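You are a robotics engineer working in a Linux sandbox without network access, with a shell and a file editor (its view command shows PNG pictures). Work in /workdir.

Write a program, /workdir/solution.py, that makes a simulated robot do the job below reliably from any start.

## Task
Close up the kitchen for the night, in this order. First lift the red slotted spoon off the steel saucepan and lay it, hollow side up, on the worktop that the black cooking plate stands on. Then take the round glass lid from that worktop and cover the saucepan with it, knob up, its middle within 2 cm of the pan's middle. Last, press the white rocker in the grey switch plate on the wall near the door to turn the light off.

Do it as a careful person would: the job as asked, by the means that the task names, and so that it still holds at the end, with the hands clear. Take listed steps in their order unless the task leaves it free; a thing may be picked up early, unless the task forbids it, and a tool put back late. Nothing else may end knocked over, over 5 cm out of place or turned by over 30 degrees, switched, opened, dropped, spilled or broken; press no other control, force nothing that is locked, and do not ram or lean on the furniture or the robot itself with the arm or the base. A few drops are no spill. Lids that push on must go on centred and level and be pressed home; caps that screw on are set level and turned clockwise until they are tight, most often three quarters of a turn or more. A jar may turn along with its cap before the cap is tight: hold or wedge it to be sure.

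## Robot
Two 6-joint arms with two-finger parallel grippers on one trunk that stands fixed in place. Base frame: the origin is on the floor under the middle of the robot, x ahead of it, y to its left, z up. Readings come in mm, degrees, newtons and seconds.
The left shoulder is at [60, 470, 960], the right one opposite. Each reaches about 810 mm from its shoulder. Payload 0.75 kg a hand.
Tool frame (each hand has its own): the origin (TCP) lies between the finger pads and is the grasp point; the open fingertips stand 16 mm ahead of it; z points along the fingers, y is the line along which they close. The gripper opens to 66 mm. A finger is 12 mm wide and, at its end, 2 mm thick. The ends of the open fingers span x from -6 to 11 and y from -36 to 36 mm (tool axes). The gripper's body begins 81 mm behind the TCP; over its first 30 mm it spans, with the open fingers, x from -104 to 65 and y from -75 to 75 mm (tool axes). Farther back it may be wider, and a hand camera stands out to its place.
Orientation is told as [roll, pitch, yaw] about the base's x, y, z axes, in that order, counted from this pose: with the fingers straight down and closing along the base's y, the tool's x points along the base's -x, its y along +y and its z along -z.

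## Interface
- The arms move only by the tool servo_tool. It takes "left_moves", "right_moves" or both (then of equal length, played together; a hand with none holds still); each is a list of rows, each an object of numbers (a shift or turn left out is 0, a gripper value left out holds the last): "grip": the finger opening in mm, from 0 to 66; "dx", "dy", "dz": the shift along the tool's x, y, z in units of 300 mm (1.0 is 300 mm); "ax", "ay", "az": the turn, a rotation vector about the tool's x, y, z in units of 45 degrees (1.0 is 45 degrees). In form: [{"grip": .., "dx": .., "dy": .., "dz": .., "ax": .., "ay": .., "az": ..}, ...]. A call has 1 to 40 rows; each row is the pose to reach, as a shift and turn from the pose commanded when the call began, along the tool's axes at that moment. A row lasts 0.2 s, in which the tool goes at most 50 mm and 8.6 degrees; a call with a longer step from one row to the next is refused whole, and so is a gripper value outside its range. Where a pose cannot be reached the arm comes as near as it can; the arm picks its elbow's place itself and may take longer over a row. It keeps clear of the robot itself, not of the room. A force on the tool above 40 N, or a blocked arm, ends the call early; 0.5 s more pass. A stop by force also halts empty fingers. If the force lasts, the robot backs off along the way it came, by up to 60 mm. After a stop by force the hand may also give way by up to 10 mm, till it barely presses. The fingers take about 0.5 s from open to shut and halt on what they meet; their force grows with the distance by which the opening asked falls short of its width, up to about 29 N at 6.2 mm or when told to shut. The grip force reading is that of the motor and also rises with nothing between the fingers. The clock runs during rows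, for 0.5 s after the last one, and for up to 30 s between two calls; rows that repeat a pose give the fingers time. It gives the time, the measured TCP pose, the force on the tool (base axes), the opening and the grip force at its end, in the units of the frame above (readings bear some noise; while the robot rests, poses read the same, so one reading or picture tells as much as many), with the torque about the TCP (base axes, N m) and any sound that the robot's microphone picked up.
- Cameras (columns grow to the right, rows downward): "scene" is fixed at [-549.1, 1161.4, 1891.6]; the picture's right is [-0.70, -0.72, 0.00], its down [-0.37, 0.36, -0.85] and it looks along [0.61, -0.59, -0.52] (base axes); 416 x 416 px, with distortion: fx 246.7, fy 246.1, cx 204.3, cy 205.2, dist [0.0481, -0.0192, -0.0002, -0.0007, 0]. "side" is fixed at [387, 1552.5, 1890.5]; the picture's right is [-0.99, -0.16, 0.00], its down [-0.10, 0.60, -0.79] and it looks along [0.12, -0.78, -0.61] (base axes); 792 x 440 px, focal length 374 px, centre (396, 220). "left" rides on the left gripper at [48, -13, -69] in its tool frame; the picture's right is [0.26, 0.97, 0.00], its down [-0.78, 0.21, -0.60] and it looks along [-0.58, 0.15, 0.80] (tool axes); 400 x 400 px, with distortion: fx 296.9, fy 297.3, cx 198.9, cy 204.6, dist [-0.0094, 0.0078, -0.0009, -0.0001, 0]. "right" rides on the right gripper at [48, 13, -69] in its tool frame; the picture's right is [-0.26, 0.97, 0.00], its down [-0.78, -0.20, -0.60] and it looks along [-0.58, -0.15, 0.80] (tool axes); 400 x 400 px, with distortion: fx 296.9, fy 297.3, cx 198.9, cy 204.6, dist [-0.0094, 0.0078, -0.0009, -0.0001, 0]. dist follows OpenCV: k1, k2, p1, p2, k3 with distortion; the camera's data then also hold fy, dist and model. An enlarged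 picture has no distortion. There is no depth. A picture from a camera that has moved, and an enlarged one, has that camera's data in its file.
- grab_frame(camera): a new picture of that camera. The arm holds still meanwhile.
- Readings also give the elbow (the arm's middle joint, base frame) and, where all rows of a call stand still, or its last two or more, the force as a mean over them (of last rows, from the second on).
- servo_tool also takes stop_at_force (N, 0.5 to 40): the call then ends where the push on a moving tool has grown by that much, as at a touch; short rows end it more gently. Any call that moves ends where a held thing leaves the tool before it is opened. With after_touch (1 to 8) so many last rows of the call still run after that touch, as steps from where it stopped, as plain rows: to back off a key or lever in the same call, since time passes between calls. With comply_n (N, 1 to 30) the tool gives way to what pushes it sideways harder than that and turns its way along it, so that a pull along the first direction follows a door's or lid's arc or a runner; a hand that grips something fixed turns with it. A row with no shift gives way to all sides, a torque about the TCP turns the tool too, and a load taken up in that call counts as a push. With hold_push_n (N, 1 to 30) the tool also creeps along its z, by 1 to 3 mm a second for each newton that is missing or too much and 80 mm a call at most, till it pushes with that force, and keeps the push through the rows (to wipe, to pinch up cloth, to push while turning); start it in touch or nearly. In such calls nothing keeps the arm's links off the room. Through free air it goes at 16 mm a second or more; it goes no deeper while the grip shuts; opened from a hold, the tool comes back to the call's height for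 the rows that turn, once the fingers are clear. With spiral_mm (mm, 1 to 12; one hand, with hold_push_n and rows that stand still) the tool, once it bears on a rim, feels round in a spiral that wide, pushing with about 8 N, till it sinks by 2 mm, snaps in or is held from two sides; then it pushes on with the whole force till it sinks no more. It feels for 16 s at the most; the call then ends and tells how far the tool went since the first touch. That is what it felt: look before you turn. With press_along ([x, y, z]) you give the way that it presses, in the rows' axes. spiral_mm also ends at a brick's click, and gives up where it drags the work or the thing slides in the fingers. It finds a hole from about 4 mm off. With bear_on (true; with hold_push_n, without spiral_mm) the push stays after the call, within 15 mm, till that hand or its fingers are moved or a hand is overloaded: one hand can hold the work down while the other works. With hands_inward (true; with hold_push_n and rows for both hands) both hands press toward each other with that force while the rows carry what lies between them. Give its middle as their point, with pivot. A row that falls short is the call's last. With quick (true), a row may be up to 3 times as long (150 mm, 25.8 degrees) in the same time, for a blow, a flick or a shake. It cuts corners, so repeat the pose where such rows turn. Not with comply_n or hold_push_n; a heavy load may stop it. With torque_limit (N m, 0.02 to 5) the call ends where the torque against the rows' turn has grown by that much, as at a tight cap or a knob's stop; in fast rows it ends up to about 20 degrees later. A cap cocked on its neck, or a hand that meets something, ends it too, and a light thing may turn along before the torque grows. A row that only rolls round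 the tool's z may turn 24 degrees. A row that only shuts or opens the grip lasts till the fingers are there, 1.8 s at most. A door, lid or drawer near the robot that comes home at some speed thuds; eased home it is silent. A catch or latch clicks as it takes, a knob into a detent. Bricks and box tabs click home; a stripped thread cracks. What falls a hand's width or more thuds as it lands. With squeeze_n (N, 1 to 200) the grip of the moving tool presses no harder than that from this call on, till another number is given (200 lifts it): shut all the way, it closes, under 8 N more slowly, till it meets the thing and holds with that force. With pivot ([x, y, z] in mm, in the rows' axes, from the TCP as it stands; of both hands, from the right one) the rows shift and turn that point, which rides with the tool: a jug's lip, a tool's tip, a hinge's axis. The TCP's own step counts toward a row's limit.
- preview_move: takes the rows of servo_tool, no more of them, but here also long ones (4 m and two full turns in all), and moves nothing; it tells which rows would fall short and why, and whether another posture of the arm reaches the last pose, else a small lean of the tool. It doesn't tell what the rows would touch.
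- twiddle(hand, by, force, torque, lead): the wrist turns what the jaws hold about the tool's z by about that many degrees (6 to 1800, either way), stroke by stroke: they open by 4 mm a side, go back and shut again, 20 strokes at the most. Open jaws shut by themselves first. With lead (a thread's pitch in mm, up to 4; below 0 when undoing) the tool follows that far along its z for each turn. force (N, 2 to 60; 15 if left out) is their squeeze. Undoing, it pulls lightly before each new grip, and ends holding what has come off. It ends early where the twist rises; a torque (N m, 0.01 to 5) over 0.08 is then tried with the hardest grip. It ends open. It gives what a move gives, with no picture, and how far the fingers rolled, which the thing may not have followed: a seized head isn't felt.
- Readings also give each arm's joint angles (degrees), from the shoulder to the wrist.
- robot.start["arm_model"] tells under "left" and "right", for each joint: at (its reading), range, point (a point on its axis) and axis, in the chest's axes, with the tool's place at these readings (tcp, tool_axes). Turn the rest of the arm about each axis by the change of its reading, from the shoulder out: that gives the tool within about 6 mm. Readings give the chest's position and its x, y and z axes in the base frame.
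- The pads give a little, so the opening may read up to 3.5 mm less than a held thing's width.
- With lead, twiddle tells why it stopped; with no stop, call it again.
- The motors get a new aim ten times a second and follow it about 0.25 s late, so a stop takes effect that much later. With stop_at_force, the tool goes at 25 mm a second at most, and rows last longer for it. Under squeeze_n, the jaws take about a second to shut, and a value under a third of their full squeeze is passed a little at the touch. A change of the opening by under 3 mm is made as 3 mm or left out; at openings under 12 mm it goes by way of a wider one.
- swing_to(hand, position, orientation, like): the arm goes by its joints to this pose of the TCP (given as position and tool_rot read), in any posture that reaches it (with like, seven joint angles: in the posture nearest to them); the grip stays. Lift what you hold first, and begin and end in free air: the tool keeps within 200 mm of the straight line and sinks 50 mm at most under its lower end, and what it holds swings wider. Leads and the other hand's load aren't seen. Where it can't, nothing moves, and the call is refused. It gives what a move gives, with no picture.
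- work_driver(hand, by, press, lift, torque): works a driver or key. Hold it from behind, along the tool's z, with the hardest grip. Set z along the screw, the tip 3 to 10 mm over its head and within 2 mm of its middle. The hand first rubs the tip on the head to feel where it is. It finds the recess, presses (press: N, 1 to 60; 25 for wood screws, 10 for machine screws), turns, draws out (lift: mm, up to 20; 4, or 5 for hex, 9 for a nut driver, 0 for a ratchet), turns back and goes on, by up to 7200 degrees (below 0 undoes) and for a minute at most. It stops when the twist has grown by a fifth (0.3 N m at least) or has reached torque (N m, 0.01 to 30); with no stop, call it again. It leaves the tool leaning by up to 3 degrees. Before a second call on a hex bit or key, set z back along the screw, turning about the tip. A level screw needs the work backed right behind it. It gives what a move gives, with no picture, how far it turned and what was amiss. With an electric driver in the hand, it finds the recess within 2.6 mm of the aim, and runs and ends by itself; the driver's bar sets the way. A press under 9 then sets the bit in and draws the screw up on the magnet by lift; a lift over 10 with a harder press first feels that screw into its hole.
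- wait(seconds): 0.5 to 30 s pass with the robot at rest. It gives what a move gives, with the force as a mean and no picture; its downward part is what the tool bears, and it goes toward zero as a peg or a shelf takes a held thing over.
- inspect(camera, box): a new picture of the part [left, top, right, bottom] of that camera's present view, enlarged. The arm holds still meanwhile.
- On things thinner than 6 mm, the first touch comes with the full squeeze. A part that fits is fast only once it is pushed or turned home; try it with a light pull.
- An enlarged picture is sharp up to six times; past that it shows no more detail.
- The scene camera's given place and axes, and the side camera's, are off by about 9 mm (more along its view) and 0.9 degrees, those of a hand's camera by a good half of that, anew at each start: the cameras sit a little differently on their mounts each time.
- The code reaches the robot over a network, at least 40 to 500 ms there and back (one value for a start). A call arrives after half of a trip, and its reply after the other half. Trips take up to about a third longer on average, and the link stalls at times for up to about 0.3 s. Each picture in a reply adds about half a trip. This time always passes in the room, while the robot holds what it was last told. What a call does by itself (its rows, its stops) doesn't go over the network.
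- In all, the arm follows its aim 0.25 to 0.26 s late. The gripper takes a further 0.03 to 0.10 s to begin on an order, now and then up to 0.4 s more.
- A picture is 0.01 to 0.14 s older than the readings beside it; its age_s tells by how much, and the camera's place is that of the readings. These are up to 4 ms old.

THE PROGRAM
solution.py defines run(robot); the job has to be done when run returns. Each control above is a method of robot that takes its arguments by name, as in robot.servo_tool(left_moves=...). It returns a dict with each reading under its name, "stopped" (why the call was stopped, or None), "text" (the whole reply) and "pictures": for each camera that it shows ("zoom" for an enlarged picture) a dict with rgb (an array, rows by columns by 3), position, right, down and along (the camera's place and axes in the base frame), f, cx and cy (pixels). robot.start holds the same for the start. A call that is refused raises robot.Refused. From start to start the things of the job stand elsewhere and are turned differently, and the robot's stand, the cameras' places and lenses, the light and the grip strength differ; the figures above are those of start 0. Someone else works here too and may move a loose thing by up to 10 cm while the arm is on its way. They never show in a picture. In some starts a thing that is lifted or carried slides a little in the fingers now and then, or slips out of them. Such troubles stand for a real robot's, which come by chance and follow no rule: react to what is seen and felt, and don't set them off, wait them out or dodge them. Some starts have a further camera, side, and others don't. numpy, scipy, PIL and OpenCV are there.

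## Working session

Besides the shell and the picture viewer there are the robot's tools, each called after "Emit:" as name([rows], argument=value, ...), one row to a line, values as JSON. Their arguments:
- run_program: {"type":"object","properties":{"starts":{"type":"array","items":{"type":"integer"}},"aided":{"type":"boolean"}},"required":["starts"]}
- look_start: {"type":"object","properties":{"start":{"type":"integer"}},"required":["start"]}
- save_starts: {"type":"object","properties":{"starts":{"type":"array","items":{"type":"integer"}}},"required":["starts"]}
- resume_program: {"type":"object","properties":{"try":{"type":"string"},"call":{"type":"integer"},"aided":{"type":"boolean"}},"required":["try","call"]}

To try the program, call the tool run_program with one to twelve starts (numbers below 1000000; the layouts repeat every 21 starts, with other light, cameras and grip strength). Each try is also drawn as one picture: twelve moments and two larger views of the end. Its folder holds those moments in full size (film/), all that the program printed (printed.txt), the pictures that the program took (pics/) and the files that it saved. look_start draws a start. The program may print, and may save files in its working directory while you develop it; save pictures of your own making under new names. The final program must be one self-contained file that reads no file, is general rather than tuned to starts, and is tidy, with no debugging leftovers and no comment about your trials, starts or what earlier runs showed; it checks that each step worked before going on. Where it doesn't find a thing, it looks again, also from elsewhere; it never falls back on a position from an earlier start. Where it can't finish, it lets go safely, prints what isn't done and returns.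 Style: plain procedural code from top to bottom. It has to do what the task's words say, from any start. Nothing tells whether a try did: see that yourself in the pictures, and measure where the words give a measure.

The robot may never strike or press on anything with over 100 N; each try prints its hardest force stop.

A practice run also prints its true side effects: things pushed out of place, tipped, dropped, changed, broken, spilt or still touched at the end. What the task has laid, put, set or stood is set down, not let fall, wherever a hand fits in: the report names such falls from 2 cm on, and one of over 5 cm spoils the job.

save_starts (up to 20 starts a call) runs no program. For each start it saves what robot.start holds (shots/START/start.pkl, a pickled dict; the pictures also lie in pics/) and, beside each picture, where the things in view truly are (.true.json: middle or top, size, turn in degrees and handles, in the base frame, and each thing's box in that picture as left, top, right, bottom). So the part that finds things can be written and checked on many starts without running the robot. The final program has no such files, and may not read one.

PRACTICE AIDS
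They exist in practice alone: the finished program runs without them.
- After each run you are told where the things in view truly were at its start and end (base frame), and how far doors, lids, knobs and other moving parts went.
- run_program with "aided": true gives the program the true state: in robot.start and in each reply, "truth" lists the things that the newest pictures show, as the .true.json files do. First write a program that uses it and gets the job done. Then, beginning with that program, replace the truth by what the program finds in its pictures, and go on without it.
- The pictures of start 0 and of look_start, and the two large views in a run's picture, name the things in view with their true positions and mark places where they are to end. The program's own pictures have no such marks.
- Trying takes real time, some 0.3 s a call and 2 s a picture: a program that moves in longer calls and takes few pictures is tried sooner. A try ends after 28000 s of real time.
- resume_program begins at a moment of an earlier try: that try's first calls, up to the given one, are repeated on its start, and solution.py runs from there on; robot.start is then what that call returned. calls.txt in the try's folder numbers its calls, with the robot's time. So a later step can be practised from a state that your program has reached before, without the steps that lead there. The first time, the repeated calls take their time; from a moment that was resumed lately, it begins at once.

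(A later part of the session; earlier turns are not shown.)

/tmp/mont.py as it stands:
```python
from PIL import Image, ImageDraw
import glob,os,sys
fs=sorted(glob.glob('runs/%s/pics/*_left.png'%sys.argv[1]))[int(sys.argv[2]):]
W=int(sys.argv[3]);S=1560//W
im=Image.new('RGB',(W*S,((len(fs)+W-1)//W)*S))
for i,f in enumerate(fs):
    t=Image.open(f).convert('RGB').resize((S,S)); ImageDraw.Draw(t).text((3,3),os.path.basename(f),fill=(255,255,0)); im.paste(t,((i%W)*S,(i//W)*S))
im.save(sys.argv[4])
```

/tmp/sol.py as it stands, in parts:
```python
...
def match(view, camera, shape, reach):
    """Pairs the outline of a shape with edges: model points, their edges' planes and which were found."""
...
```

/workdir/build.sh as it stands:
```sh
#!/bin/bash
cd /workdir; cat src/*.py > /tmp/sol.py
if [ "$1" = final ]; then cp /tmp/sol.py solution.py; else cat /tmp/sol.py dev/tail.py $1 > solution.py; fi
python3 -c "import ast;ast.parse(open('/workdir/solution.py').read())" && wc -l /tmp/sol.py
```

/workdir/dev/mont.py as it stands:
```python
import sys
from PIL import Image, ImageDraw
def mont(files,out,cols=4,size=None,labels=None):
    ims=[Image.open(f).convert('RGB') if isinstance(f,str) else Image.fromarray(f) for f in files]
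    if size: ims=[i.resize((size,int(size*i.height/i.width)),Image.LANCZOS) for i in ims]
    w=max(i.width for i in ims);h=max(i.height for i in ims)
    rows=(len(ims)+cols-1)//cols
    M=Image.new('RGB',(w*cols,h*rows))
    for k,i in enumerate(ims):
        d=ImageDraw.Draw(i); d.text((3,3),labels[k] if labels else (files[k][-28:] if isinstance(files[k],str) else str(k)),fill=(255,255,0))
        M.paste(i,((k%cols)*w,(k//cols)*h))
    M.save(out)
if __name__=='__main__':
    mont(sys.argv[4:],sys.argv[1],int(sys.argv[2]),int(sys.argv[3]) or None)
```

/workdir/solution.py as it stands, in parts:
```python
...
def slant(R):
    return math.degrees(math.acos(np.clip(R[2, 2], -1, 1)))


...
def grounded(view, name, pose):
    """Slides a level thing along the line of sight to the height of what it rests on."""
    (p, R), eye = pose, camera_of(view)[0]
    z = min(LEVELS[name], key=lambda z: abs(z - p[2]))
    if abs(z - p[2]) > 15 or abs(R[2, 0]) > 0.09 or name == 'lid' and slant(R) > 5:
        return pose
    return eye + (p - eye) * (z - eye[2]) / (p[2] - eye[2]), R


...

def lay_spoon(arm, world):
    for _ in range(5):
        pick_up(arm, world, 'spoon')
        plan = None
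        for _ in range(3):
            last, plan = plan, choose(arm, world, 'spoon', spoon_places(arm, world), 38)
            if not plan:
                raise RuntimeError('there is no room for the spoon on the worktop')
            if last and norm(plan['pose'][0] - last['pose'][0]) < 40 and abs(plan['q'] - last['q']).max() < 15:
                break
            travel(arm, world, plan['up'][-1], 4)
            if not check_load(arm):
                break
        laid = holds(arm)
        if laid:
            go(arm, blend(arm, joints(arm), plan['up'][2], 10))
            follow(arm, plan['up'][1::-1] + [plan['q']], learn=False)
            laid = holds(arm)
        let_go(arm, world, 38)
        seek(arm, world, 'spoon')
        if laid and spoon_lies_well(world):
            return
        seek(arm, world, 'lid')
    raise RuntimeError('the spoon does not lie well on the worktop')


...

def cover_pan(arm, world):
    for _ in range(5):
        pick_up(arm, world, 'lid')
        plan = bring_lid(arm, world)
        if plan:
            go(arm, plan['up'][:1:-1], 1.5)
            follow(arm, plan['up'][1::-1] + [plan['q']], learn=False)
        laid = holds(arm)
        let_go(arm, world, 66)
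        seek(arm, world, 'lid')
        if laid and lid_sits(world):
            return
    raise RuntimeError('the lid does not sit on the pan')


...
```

```bash
cd /workdir; sed -n 67,84p runs/042_start860442/trace.txt | cut -c1-200; ls runs/042_start18342/pics | grep left.png | tr '\n' ' '; python3 - <<'E'
from PIL import Image, ImageDraw
import glob,os
fs=['runs/041_start18342/pics/%03d_left.png'%k for k in (70,105,166,171)]+sorted(glob.glob('runs/042_start18342/pics/*_left.png'))[-3:-1]
im=Image.new('RGB',(3*520,2*400))
for i,f in enumerate(fs):
    t=Image.open(f).convert('RGB').crop((70,100,330,300)).resize((520,400),Image.BICUBIC).point(lambda v:min(255,int(255*(v/255)**0.55))); ImageDraw.Draw(t).text((3,3),f[5:],fill=(255,255,0)); im.paste(t,((i%3)*520,(i//3)*400))
im.save('/tmp/ma.png')
E
```

```text
any 44 spoon sc0.95 n84 [8 7 9] p[508.  626.5 914.5] sl7.4 OK true [505. 643. 917.] 0.8s
SPOON OK [505.3 626.7 919. ] {'name': 'slotted spoon', 'centre': [505.0, 643.0, 922.0], 'size': [324.0, 66.0, 23.0], 'yaw': 2.0, 'tilt': 0, 'foot_top_z': [910.0, 933.0], 'handles': [[401.0, 640.0, 918
choose lid 70 [-41.  15.   0.  95.  -0.  34.   0.] [459.6 821.9 963.5] 0.0s
near 47 lid 12 sc0.27 n64 [3 2 2] p[473.9 831.9 922.1] sl1.7 d [13.4  9.1  3.2] true [479. 885. 919.]
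any 50 lid sc0.71 n78 [4 5 4] p[474.1 861.4 934.2] sl0.4 OK true [479. 885. 919.] 0.7s
choose lid 70 [-43.  21.   0.  83.  -0.  40.  -0.] [473.4 860.3 978.8] 0.0s
near 54 lid 12 sc0.52 n100 [3 4 4] p[473.6 855.7 932.5] sl0.3 d [-0.5 -5.6 -1.7] true [479. 885. 919.]
choose lid 1 [-43.  20.   0.  85.  -0.  40.   1.] [472.8 855.2 977.1] 0.0s
grip 66 -> 66.0 tcp [ 452.2  840.2 1023.7]
grip 0 -> 0.0 tcp [475.2 855.9 980.2]
grip 46.0 -> 45.6 tcp [475.6 856.3 980.6]
grip 66 -> 65.7 tcp [ 452.5  836.9 1016.2]
any 65 lid sc0.68 n76 [5 5 5] p[482.1 870.8 932.1] sl0.5 OK true [485. 893. 919.] 0.6s
choose lid 70 [-43.  27.   0.  78.   0.  41.  -0.] [491.8 875.5 963.6] 0.0s
near 70 lid 12 sc0.68 n174 [9 6 6] p[496.2 877.5 920. ] sl0.5 d [3.7 1.5 1. ] true [485. 893. 919.]
choose lid 1 [-43.  27.   0.  77.  -0.  41.   0.] [495.5 876.3 964.6] 0.0s
grip 66 -> 65.7 tcp [ 470.   853.  1005.9]
grip 0 -> 37.5 tcp [496.9 877.5 965.2]
000_left.png 004_left.png 006_left.png 008_left.png 011_left.png 014_left.png 016_left.png 019_left.png 021_left.png 026_left.png 030_left.png 037_left.png 040_left.png 050_left.png 054_left.png 060_left.png 064_left.png 076_left.png 
```

View /tmp/ma.png

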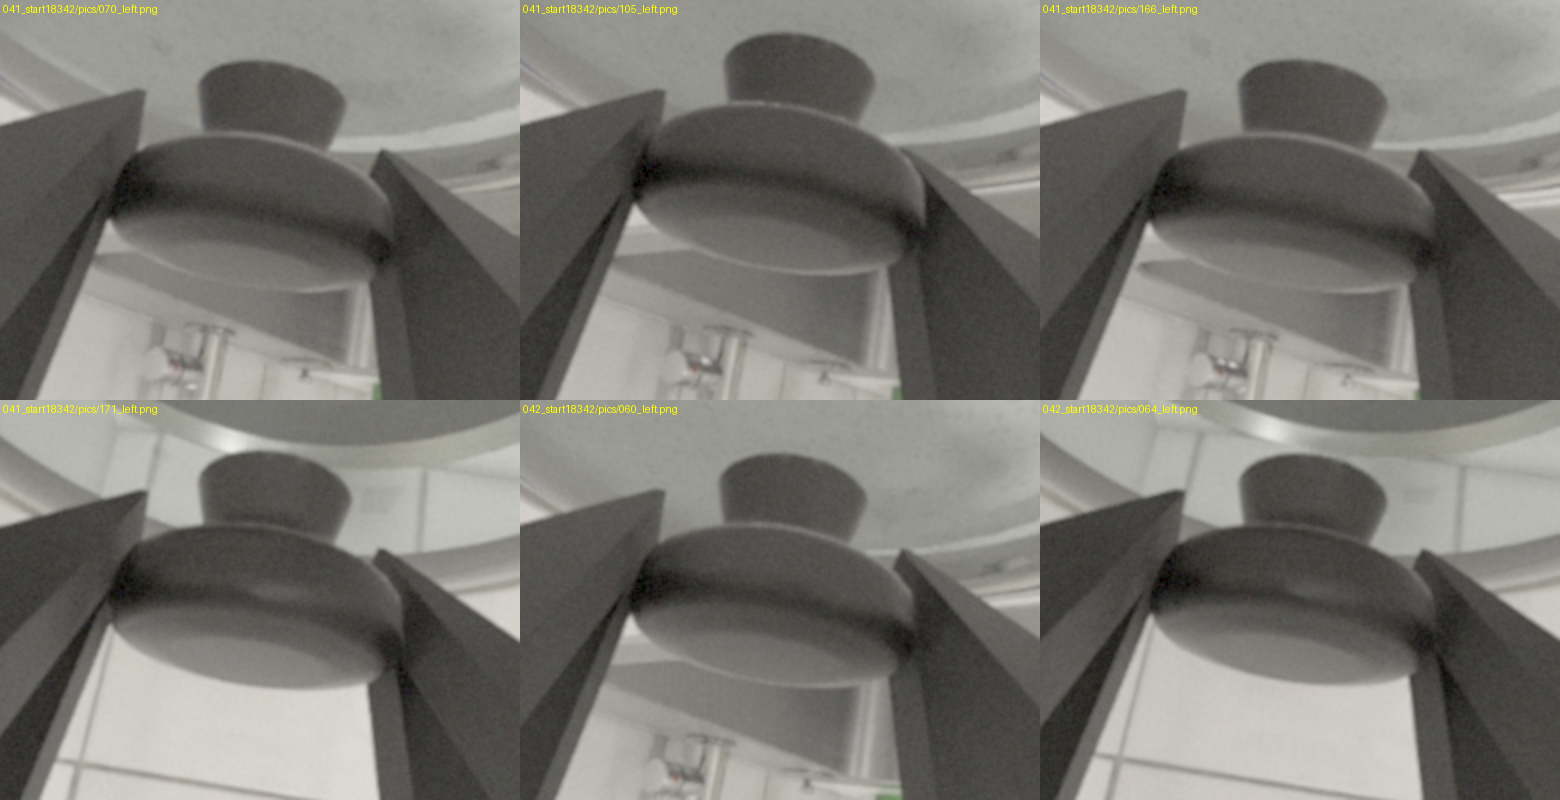

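```bash
cd /workdir; python3 - <<'E'
import re,glob,numpy as np
rows=[]
for f in sorted(glob.glob('runs/0[2-4]*/trace.txt')):
    if int(f[5:8])<24: continue
    seen=False
    for l in open(f):
        if l.startswith('world'): seen=True
        m=re.match(r'any (\d+) (lid|spoon) sc([\d.]+) n(\d+) (\[.*?\]) p\[(.*?)\] sl([\d.]+) OK true \[(.*?)\]',l)
        if m and seen:
            p=np.array(m[6].split(),float); t=np.array(m[8].split(),float)
            rows.append((m[2],f[5:-10],float(m[3]),float(m[7]),p[2]-t[2],t[2]))
for name in ('lid','spoon'):
  for lo,hi in ((900,930),(930,1060),(1060,1100)):
    r=[x for x in rows if x[0]==name and lo<x[5]<hi]
    if r:
        e=np.array([x[4] for x in r]); print(name,lo,len(r),np.percentile(e,[0,5,50,95,100]).round(1))
        for x in r:
            if abs(x[4])>9: print('   ',x[1],x[2],x[3],round(x[4],1),x[5])
E
```

```text
lid 900 27 [ -6.1  -5.6  -1.3  14.7 139.1]
    025_start114 0.74 0.8 11.0 919.0
    025_start118 0.73 0.9 10.4 919.0
    026_start128 0.84 0.9 13.3 919.0
    026_start129 0.51 1.5 139.1 929.0
    026_start129 0.73 2.8 13.4 929.0
    042_start860442 0.71 0.4 15.2 919.0
    042_start860442 0.68 0.5 13.1 919.0
lid 930 4 [-12.4 -12.   -8.6  -5.7  -5.4]
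    026_start123 0.56 4.5 -12.4 950.0
    026_start123 0.66 8.1 -9.7 950.0
lid 1060 38 [-5.5 -3.9 -2.  -0.8 -0.5]
spoon 900 46 [-3.6 -2.6  2.   4.7  5. ]
spoon 930 6 [-25.4 -22.9  -3.3   7.4   7.9]
    025_start119 0.8 5.6 -25.4 949.0
    025_start119 0.72 6.7 -15.5 949.0
    025_start119 0.69 9.4 -9.9 949.0
spoon 1060 4 [-5.2 -3.8  5.7 10.6 11.2]
    024_start113 0.87 0.8 11.2 1073.0
```

```bash
cd /workdir; grep -H "^LID" runs/0[2-4]*/trace.txt | awk -F'runs/' '{print $2}' | awk -F_ '$1>=22' | sed 's/\/trace.txt//' | cut -c1-110; cat dev/rp.py | head -40
```

```text
023_start15:LID OK [-0.7 -0.6  2.7] slant 0.6 true [0.4 0.8 6. ] 0
023_start16:LID OK [ 0.2 -0.6  1.3] slant 1.0 true [0.1 0.5 6. ] 0
023_start17:LID OK [5.5 0.9 5.9] slant 2.5 true [ 5.1  1.1 10. ] 3
023_start18:LID OK [ 0.1 -1.1  3.9] slant 0.8 true [ 2.  -0.5  7. ] 0
023_start19:LID OK [1.8 1.8 3.5] slant 0.1 true [0.9 0.6 7. ] 0
023_start20:LID BAD [ -41.4  318.5 -141.8] slant 1.5 true [ -34.2  324.2 -145. ] 0
023_start20:LID OK [-0.5  0.7  1.7] slant 0.5 true [-1.2  0.2  7. ] 0
023_start8:LID OK [-3.9 -1.1  3.6] slant 0.3 true [0.  0.5 6. ] 0
024_start100:LID OK [10.6 -2.3  0.7] slant 1.3 true [ 1.1 -0.5  6. ] 0
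024_start101:LID OK [ 1.5 -0.5  3.8] slant 0.3 true [ 0.1 -0.9  6. ] 0
024_start102:LID OK [-1.7 -0.   2.2] slant 1.1 true [-0.4 -0.1  6. ] 0
024_start103:LID OK [0.6 1.3 2.1] slant 0.3 true [ 0.  -0.3  6. ] 0
024_start104:LID OK [0.7 0.1 2.3] slant 0.4 true [-0.3  0.5  6. ] 0
024_start105:LID OK [1.8 1.6 2.3] slant 0.1 true [0. 1. 6.] 0
024_start106:LID OK [0.8 1.  3.8] slant 0.2 true [0.4 1.5 7. ] 0
024_start107:LID OK [-0.4 -0.5  2.2] slant 0.5 true [0. 2. 6.] 0
024_start108:LID OK [ 0.4 -0.1  1.5] slant 1.1 true [-0.2 -0.6  6. ] 0
024_start109:LID OK [ 2.6  0.3 -1.4] slant 0.2 true [-0.8  0.5  6. ] 0
024_start110:LID OK [-0.4 -2.6  2.3] slant 1.0 true [ 1.3 -1.2  6. ] 0
024_start113:LID BAD [-102.1  380.4 -148.7] slant 0.4 true [-103.   381.5 -145. ] 0
024_start113:LID OK [2.4 2.7 1.3] slant 0.3 true [0.  0.5 6. ] 0
026_start120:LID BAD [-144.   309.8 -145.4] slant 2.1 true [-147.6  308.8 -145. ] 0
026_start120:LID OK [-1.3 -0.5  4.6] slant 0.9 true [-0.6 -1.2  7. ] 0
026_start121:LID BAD [-176.6  431.1 -145.7] slant 0.2 true [-177.9  431.5 -145. ] 0
026_start121:LID OK [-1.4 -1.7  2.9] slant 1.1 true [ 1.1 -0.5  7. ] 0
026_start123:LID BAD [ -66.2  290.3 -120.1] slant 7.6 true [ -60.4  288.9 -114. ] 25
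026_start125:LID BAD [-119.1  296.  -145.8] slant 1.0 true [-119.2  299.2 -145. ] 0
026_start125:LID OK [1.  3.1 2.9] slant 0.4 true [0.8 0.2 6. ] 0
026_start126:LID BAD [-117.   335.2 -145.6] slant 2.8 true [-117.  341. -145.] 0
026_start126:LID BAD [-114.9  337.4 -145.6] slant 2.9 true [-115.  344. -145.] 0
026_start126:LID OK [-0.8  0.9  3. ] slant 0.2 true [-1.  0.  6.] 0
026_start128:LID BAD [ -72.9  320.9 -145.3] slant 4.0 true [ -75.  318. -134.] 8
026_start128:LID BAD [ -62.2  322.4 -139.6] slant 6.0 true [ -62.  324. -136.] 7
026_start128:LID OK [0.3 0.3 3.4] slant 0.5 true [0. 1. 6.] 0
026_start129:LID BAD [-13.    2.2   5.4] slant 1.5 true [-103.2  211.4 -135. ] 8
026_start129:LID OK [-3.6  1.1  3.3] slant 1.1 true [-1.2 -0.6  6. ] 0
028_start221:LID OK [0.  0.  4.4] slant 0.7 true None None
029_start222:LID OK [-0.2  1.6  4.4] slant 0.4 true None None
029_start223:LID OK [-1.6 -0.3  3.8] slant 1.2 true None None
029_start224:LID OK [-1.9 -0.8  4.6] slant 0.4 true None None
029_start225:LID OK [-1.2  1.5  4.7] slant 0.6 true None None
029_start226:LID OK [-1.8 -0.8  2.5] slant 1.2 true None None
029_start227:LID OK [ 8.5 -1.9  2.6] slant 2.9 true None None
029_start228:LID OK [-2.8 -0.4  4.7] slant 0.8 true None None
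029_start229:LID OK [-0.1  2.   3.8] slant 0.4 true None None
029_start230:LID OK [0.4 1.6 3.4] slant 0.3 true None None
029_start231:LID OK [2.6 0.3 2.7] slant 0.2 true None None
029_start232:LID OK [-0.2  1.7  4.2] slant 0.3 true None None
029_start233:LID OK [-0.8 -0.1  4.7] slant 0.4 true None None
030_start224:LID OK [-1.1 -0.8  4.7] slant 0.5 true [ 0.  -0.6  6. ] 0
030_start227:LID OK [-0.8 -0.   5.8] slant 0.2 true [1.1 0.1 6. ] 0
030_start230:LID OK [0.2 0.4 3.9] slant 0.6 true [-1.2  0.2  6. ] 0
031_start224:LID OK [ 0.  -1.5  4.5] slant 0.5 true [ 0.  -0.6  6. ] 0
032_start235:LID OK [-1.8  2.4  3.3] slant 0.6 true [0.2 0.5 6. ] 0
032_start238:LID OK [-5.7  1.7  4.1] slant 0.7 true [-0.3  0.5  6. ] 0
032_start248:LID OK [1.3 0.3 3.2] slant 0.3 true [ 0.1 -0.9  6. ] 0
032_start249:LID OK [-4.1 -0.1  5.2] slant 0.4 true [-0.4 -0.1  6. ] 0
032_start251:LID OK [-1.7  2.   3.5] slant 0.6 true [-1.2  0.2  7. ] 0
032_start253:LID OK [-1.8  1.2  5. ] slant 0.5 true [0.3 1.5 6. ] 0
033_start239:LID OK [1.5 1.6 3.5] slant 0.3 true [1.  0.5 6. ] 0
033_start260:LID OK [-2.4  0.5  3.5] slant 0.3 true [-1.   0.5  7. ] 0
033_start281:LID OK [2.1 1.7 3.8] slant 0.4 true [1.  0.5 7. ] 0
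033_start302:LID OK [-0.9 -1.6  4.3] slant 0.1 true [ 0.  -0.5  6. ] 0
033_start323:LID OK [2.  2.7 2.5] slant 0.3 true [1.  1.5 6. ] 0
033_start344:LID OK [-2.8  0.6  3.8] slant 0.3 true [0.  0.5 6. ] 0
042_start18342:LID OK [-2.2  3.5  4.3] slant 1.4 true [0.3 1.7 7. ] 0
042_start860442:LID OK [-2.1  2.   4.2] slant 1.6 true [-0.7  1.7  7. ] 0
import sys, pickle, glob, time, copy; sys.path.insert(0,'/workdir/dev')
from types import SimpleNamespace
from mont import mont
exec(''.join(open(f).read() for f in sorted(glob.glob('/workdir/src/*.py'))))
np.set_printoptions(precision=1,suppress=True,linewidth=200)
def load(run): return pickle.load(open(f'/workdir/runs/{run}/log.pkl','rb'))
def frames(L): return {l['n']:l for l in L if l['tag']=='grab_frame' and 'arm' in l}
def view_of(l,arm=None):
    a=copy.deepcopy(l['arm']); a['robot']=SimpleNamespace(grab_frame=lambda camera:l)
    v=look(a); v['n']=l['n']; v['truth']={t['name']:t for t in l.get('truth') or []}
    if arm is not None: v['arm']=arm
    return v
def dots(im,uv,col,s=1):
    for u,v in uv:
        if abs(u)<5000 and abs(v)<5000: cv2.circle(im,(int(((u+.5)*s-.5)*16),int(((v+.5)*s-.5)*16)),12,col,-1,cv2.LINE_AA,4)
def show(view,sets=(),s=1.5,gamma=.7):
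    im=cv2.resize((255*(np.clip(view['rgb'],0,255)/255)**gamma).astype(np.uint8),None,fx=s,fy=s,interpolation=cv2.INTER_CUBIC)
    for uv,col in sets: dots(im,uv,col,s)
    return im
G,Rd,B,Y=(0,255,0),(255,60,60),(60,160,255),(255,255,0)
def lines(view,camera,name,pose,col=G):
    return [(outline(view,within(pose,camera),C,5)[1],col) for C,_,_ in SHAPES[name]]
def fingers(view,col=Y):
    return [(outline(view,eye_of(view['arm']),finger(view['width'],s,-40),6)[1],col) for s in (1,-1)]
def world_of(L): return [l for l in L if l['tag']=='world'][0]
```

```bash
cd /workdir; python3 - <<'E'
import glob
def sub(old,new):
    n=0
    for f in glob.glob('src/*.py'):
        s=open(f).read()
        if old in s:
            n+=s.count(old); open(f,'w').write(s.replace(old,new))
    assert n==1,(old,n)
sub("""    if abs(z - p[2]) > 15 or abs(R[2, 0]) > 0.09 or name == 'lid' and slant(R) > 5:
""","""    if abs(z - p[2]) > (25 if name == 'lid' else 15) or abs(R[2, 0]) > 0.09 or name == 'lid' and slant(R) > 5:
""")
sub("""def lay_spoon(arm, world):
    for _ in range(5):""","""def lay_spoon(arm, world):
    for _ in range(8):""")
sub("""def cover_pan(arm, world):
    for _ in range(5):""","""def cover_pan(arm, world):
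    for _ in range(8):""")
E
./build.sh final; diff solution.py /tmp/final_v1.py; awk 'length>120' solution.py | wc -l; sed -n 330,560p solution.py
```

```text
1342 /tmp/sol.py
618c618
<     if abs(z - p[2]) > (25 if name == 'lid' else 15) or abs(R[2, 0]) > 0.09 or name == 'lid' and slant(R) > 5:
---
>     if abs(z - p[2]) > 15 or abs(R[2, 0]) > 0.09 or name == 'lid' and slant(R) > 5:
1133c1133
<     for _ in range(8):
---
>     for _ in range(5):
1191c1191
<     for _ in range(8):
---
>     for _ in range(5):
0
    """A picture of the hand's camera without distortion, with its edge maps and the arm's joints."""
    picture = arm['robot'].grab_frame(camera=arm['side'])['pictures'][arm['side']]
    K = np.array([[picture['f'], 0, picture['cx']], [0, picture.get('fy', picture['f']), picture['cy']], [0, 0, 1.0]])
    size = picture['rgb'].shape[1::-1]
    distortion = np.array(picture.get('dist', np.zeros(5)), float)
    maps = cv2.initUndistortRectifyMap(K, distortion, None, K, size, cv2.CV_32FC1)
    rgb = cv2.remap(picture['rgb'].astype(np.float32), *maps, cv2.INTER_LINEAR, borderMode=cv2.BORDER_REPLICATE)
    rgb = cv2.GaussianBlur(rgb, (0, 0), 0.7)
    red = (rgb[..., 0] - rgb[..., 1]) / (rgb[..., 0] + rgb[..., 1] + 40)
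    R = axes_of(picture) @ arm['axes'].T
    q = nearest(arm, picture['position'] - R @ arm['eye'], R, arm['q'], 3)
    view = dict(arm=arm, q=arm['q'] if q is None else q, width=arm['width'], K=K, size=size, rgb=rgb,
                grey=np.log(rgb.mean(2) + 25), red=2 * (red - np.median(red)), hidden=np.zeros(red.shape, bool))
    for name in ('grey', 'red'):
        soft = cv2.GaussianBlur(view[name], (0, 0), 1.3)
        slope = np.dstack(np.gradient(soft)[::-1])
        view[name + ' slope'] = slope / np.sqrt((slope ** 2).sum(2, keepdims=True) + 0.02 ** 2)
    return view


def without_fingers(view, grow=4):
    masks = [cover(view, eye_of(view['arm']), finger(view['width'], side, -58), grow) for side in (1, -1)]
    return dict(view, hidden=view['hidden'] | masks[0] | masks[1])


def eye_of(arm):
    """The camera's place and axes in the tool frame."""
    return arm['eye'] + arm['mount'][:3], spin(arm['mount'][3:]) @ arm['axes']


def camera_of(view):
    p, R = fk(view['arm'], view['q'] + view['arm']['off'])[:2]
    eye, axes = eye_of(view['arm'])
    return p + R @ eye, R @ axes


def project(view, camera, points):
    d = (points - camera[0]) @ camera[1]
    depth = np.maximum(d[..., 2:], 1.0)
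    return d[..., :2] / depth * np.diag(view['K'])[:2] + view['K'][:2, 2], d[..., 2]


def sample(image, uv):
    uv = np.clip(uv, -9, 9999).astype(np.float32)
    return cv2.remap(image, uv[..., 0], uv[..., 1], cv2.INTER_LINEAR, borderMode=cv2.BORDER_REPLICATE)


def pixel(view, uv):
    """Row and column indices of places in a picture, and which of them are in plain sight."""
    inside = ((uv > 4) & (uv < np.array(view['size']) - 5)).all(-1)
    at = np.where(inside[..., None], uv + 0.5, 0).astype(int)
    at = at[..., 1], at[..., 0]
    return at, inside & ~view['hidden'][at]


def hull_of(view, camera, cloud):
    uv, depth = project(view, camera, cloud)
    front = np.flatnonzero(depth > 6)
    if len(front) < 3:
        return front[:0], uv[:0], depth[:0]
    order = front[cv2.convexHull(uv[front].astype(np.float32), returnPoints=False)[:, 0]]
    return order, uv[order], depth[order]


def cover(view, camera, cloud, grow=0):
    mask = np.zeros(view['grey'].shape, np.uint8)
    uv = hull_of(view, camera, cloud)[1]
    if len(uv):
        cv2.fillConvexPoly(mask, np.round(uv).astype(np.int32), 1)
    return cv2.dilate(mask, np.ones((2 * grow + 1,) * 2, np.uint8)) > 0


def outline(view, camera, cloud, gap=5.0):
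    """Points on the silhouette of a convex part, their pixels and the outward normals there."""
    order, uv, depth = hull_of(view, camera, cloud)
    if len(order) < 3:
        return np.zeros((0, 3)), np.zeros((0, 2)), np.zeros((0, 2))
    side = np.roll(uv, -1, 0) - uv
    length = norm(side) + 1e-9
    ends = np.cumsum(length)
    count = int(np.clip(ends[-1] / gap, 8, 1500))
    at = (np.arange(count) + 0.5) * ends[-1] / count
    k = np.searchsorted(ends, at)
    nxt = (k + 1) % len(order)
    t = (at - ends[k] + length[k]) / length[k]
    pixels = uv[k] + side[k] * t[:, None]
    t = t * depth[k] / (t * depth[k] + (1 - t) * depth[nxt])
    points = cloud[order[k]] + (cloud[order[nxt]] - cloud[order[k]]) * t[:, None]
    return points, pixels, side[k][:, ::-1] * [1, -1] / length[k][:, None]


def find_edges(image, uv, normals, reach, sign):
    """For each point the best edge along its normal: the distance to it, and its strength."""
    t = np.arange(-reach - 1.5, reach + 1.6, 0.5)
    spots = uv[:, None] + t[None, :, None] * normals[:, None]
    aside = (normals[:, ::-1] * [1, -1])[:, None]
    profile = sum(sample(image, spots + k * aside) for k in (-1.5, 0, 1.5)) / 3
    slope = (profile[:, 4:] - profile[:, :-4]) / 2
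    slope = slope * sign if sign else abs(slope)
    a, b, c = slope[:, :-2], slope[:, 1:-1], slope[:, 2:]
    t = t[3:-3]
    worth = np.where((b >= a) & (b > c) & (b > 0), np.sqrt(abs(b)) * np.exp(-0.5 * (t / reach) ** 2), 0)
    pick = (np.arange(len(uv)), worth.argmax(1))
    a, b, c = a[pick], b[pick], c[pick]
    shift = t[pick[1]] + 0.25 * np.clip((a - c) / np.minimum(a - 2 * b + c, -1e-9), -1, 1)
    return shift, np.where(worth[pick] > 0, b, 0)


def match(view, camera, shape, reach):
    """Pairs the outline of a shape with edges: model points, their edges' planes and which were found."""
    points, planes, found, parts = [np.zeros((0, 3))], [np.zeros((0, 3))], [np.zeros(0, bool)], [np.zeros(0, int)]
    for number, (cloud, channel, sign) in enumerate(shape):
        spots, uv, normals = outline(view, camera, cloud)
        seen = pixel(view, uv)[1]
        if not seen.any():
            continue
        spots, uv, normals = spots[seen], uv[seen], normals[seen]
        depth = project(view, camera, spots)[1]
        slack = np.maximum(1, 200 / depth)
        shift, strength = find_edges(view[channel], uv, normals, reach * min(np.median(slack), 3), sign)
        lines = np.c_[normals, -(normals * uv).sum(1) - shift]
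        points.append(spots)
        planes.append(lines @ view['K'] / (depth * slack)[:, None])
        found.append(strength > 0.015)
        parts.append(np.full(len(spots), number))
    return [np.concatenate(each) for each in (points, planes, found, parts)]


def track(view, camera, shape, start, prior, spread, reaches=(5, 4, 3, 2.5, 2, 2)):
    """Pulls a pose onto the picture's edges, held to `prior` by `spread` (mm and degrees)."""
    by = np.r_[start[0] - prior[0], turn_between(prior[1], start[1])]
    hold = 1 / np.array(spread, float) ** 2
    for reach in reaches:
        points, planes, found, parts = match(view, within(shifted(prior, by), camera), shape, reach)
        pull = planes @ camera[1].T
        for _ in range(3):
            pose = shifted(prior, by)
            miss = ((points @ pose[1].T + pose[0] - camera[0]) * pull).sum(1)
            weight = found / (1 + (miss * 3 / reach) ** 2) / 2
            J = np.c_[pull, np.radians(np.cross(points, pull @ pose[1]))]
            by = by - np.linalg.solve(J.T @ (J * weight[:, None]) + np.diag(hold), J.T @ (weight * miss) + hold * by)
    good = found & (abs(miss) < 1.0)
    shares = np.bincount(parts, good, len(shape)) / (np.bincount(parts, minlength=len(shape)) + 3.0)
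    return dict(pose=shifted(prior, by), shares=shares, count=good.sum(), points=points[good], planes=planes[good])


def rate(view, camera, shape, places, R):
    """How well the edges of a picture fit a shape at each of many places, up to 1."""
    origins = ((places - camera[0]) @ camera[1]).astype(np.float32)[:, None]
    focal, middle = np.diag(view['K'])[:2].astype(np.float32), view['K'][:2, 2].astype(np.float32)
    total, weight = np.zeros(len(places)), 12.0
    for cloud, channel, sign in shape:
        points, uv, normals = outline(view, within((places.mean(0), R), camera), cloud, 3)
        keep = np.flatnonzero((abs(uv - middle) < middle + 30).all(1))
        keep = keep[np.linspace(0, len(keep) - 1, min(len(keep), 24)).astype(int)]
        d = origins + (points[keep] @ R.T @ camera[1]).astype(np.float32)
        at, seen = pixel(view, d[..., :2] / np.maximum(d[..., 2:], 1) * focal + middle)
        slope = view[channel + ' slope'][at]
        across = (slope * normals[keep].astype(np.float32)).sum(-1)
        fit = sign * across * abs(across) if sign else 2 * across ** 2 - (slope ** 2).sum(-1)
        total += (fit * seen).sum(1)
        weight = weight + 0.8 * seen.sum(1)
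    return total / weight


def best_fit(view, camera, shape, places, turns, spread, about=np.zeros(3)):
    """The best of the poses that put the shape's point `about` at one of the places, refined."""
    if not len(places):
        return None
    scores = np.array([rate(view, camera, shape, places - R @ about, R) for R in turns])
    best = None
    for _ in range(3):
        i, j = np.unravel_index(scores.argmax(), scores.shape)
        start = places[j] - turns[i] @ about, turns[i]
        fit = track(view, camera, shape, start, start, spread)
        fit['score'] = rate(view, camera, shape, fit['pose'][0][None], fit['pose'][1])[0]
        if best is None or fit['score'] > best['score']:
            best = fit
        scores[:, norm(places - places[j]) < 14] = -1
    return best


def under_pixels(view, camera, mask, normal, levels):
    """Where the rays through a mask's pixels meet the planes at these levels along `normal`."""
    rows, columns = np.nonzero(mask[::3, ::3])
    rays = np.c_[3 * columns, 3 * rows, np.ones(len(rows))] @ np.linalg.inv(view['K']).T @ camera[1].T
    depth = (np.array(levels, float)[:, None] - camera[0] @ normal) / (rays @ normal + 1e-9)
    return (camera[0] + rays * depth[..., None])[(depth > 60) & (depth < 900)]


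def fit_mount(arm, views):
    """Finds the camera's true place on the hand from the dark fingers in its pictures."""
    view = dict(views[0], grey=np.max([each['grey'] for each in views], 0))
    camera = arm['eye'], arm['axes']
    shape = [(finger(view['width'], side, -22), 'grey', 1) for side in (1, -1)]
    points, _, normals = map(np.vstack, zip(*[outline(view, camera, part[0]) for part in shape]))
    shifts = block(*[np.arange(-12, 13, 1.5)] * 3)
    uv = project(view, camera, points + shifts[:, None])[0]
    soft = cv2.GaussianBlur(view['grey'], (0, 0), 2)
    start = shifts[(sample(soft, uv + 4 * normals) - sample(soft, uv - 4 * normals)).mean(1).argmax()], np.eye(3)
    fit = track(view, camera, shape, start, start, [3, 3, 3, 0.01, 0.01, 0.01], (4, 3, 2, 1.5, 1))
    arm['mount'] = arm['seat'] = np.r_[-fit['pose'][0], 0, 0, 0]


def sighting(view, fit, doubt):
    """Boils a fit down to six linear conditions on the thing's pose in the camera's frame.

    The fit's distance is doubted by `doubt` mm, and its tilt in proportion.
    """
    p, R = within(camera_of(view), fit['pose'])
    planes, points = fit['planes'], fit['points']
    tilting = np.radians(np.cross(points @ R.T, planes))
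    Q = np.linalg.qr(np.c_[planes, tilting])[0]
    panning = np.radians(np.cross(points @ R.T + p, planes))
    play = Q.T @ np.c_[planes, 0.25 * panning, doubt * planes @ p / norm(p), doubt / 5 * tilting]
    terms = (planes[:, :, None] * np.c_[points, np.ones(len(points))][:, None]).reshape(-1, 12)
    return view, np.linalg.solve(np.linalg.cholesky(2 * np.eye(6) + play @ play.T), Q.T @ terms)


def calibrate(arm, things):
    """Fits the joints' offsets, the camera's mount and the things' poses to all sightings."""
    free = [0, 1, 3, 4, 5, 6]
    spread = np.concatenate([[2, 2, 2, 3, 3, 3, 1.2, 1, 1.2, 0.5, 0.5, 0.5]] + [thing['spread'] for thing in things])

    def misses(x):
        by = (x * spread).reshape(-1, 6)
        arm['off'][free], arm['mount'] = by[0], arm['seat'] + by[1]
        out = []
        for thing, change in zip(things, by[2:]):
            thing['pose'] = shifted(thing['prior'], change)
            for view, rows in thing['sightings']:
```

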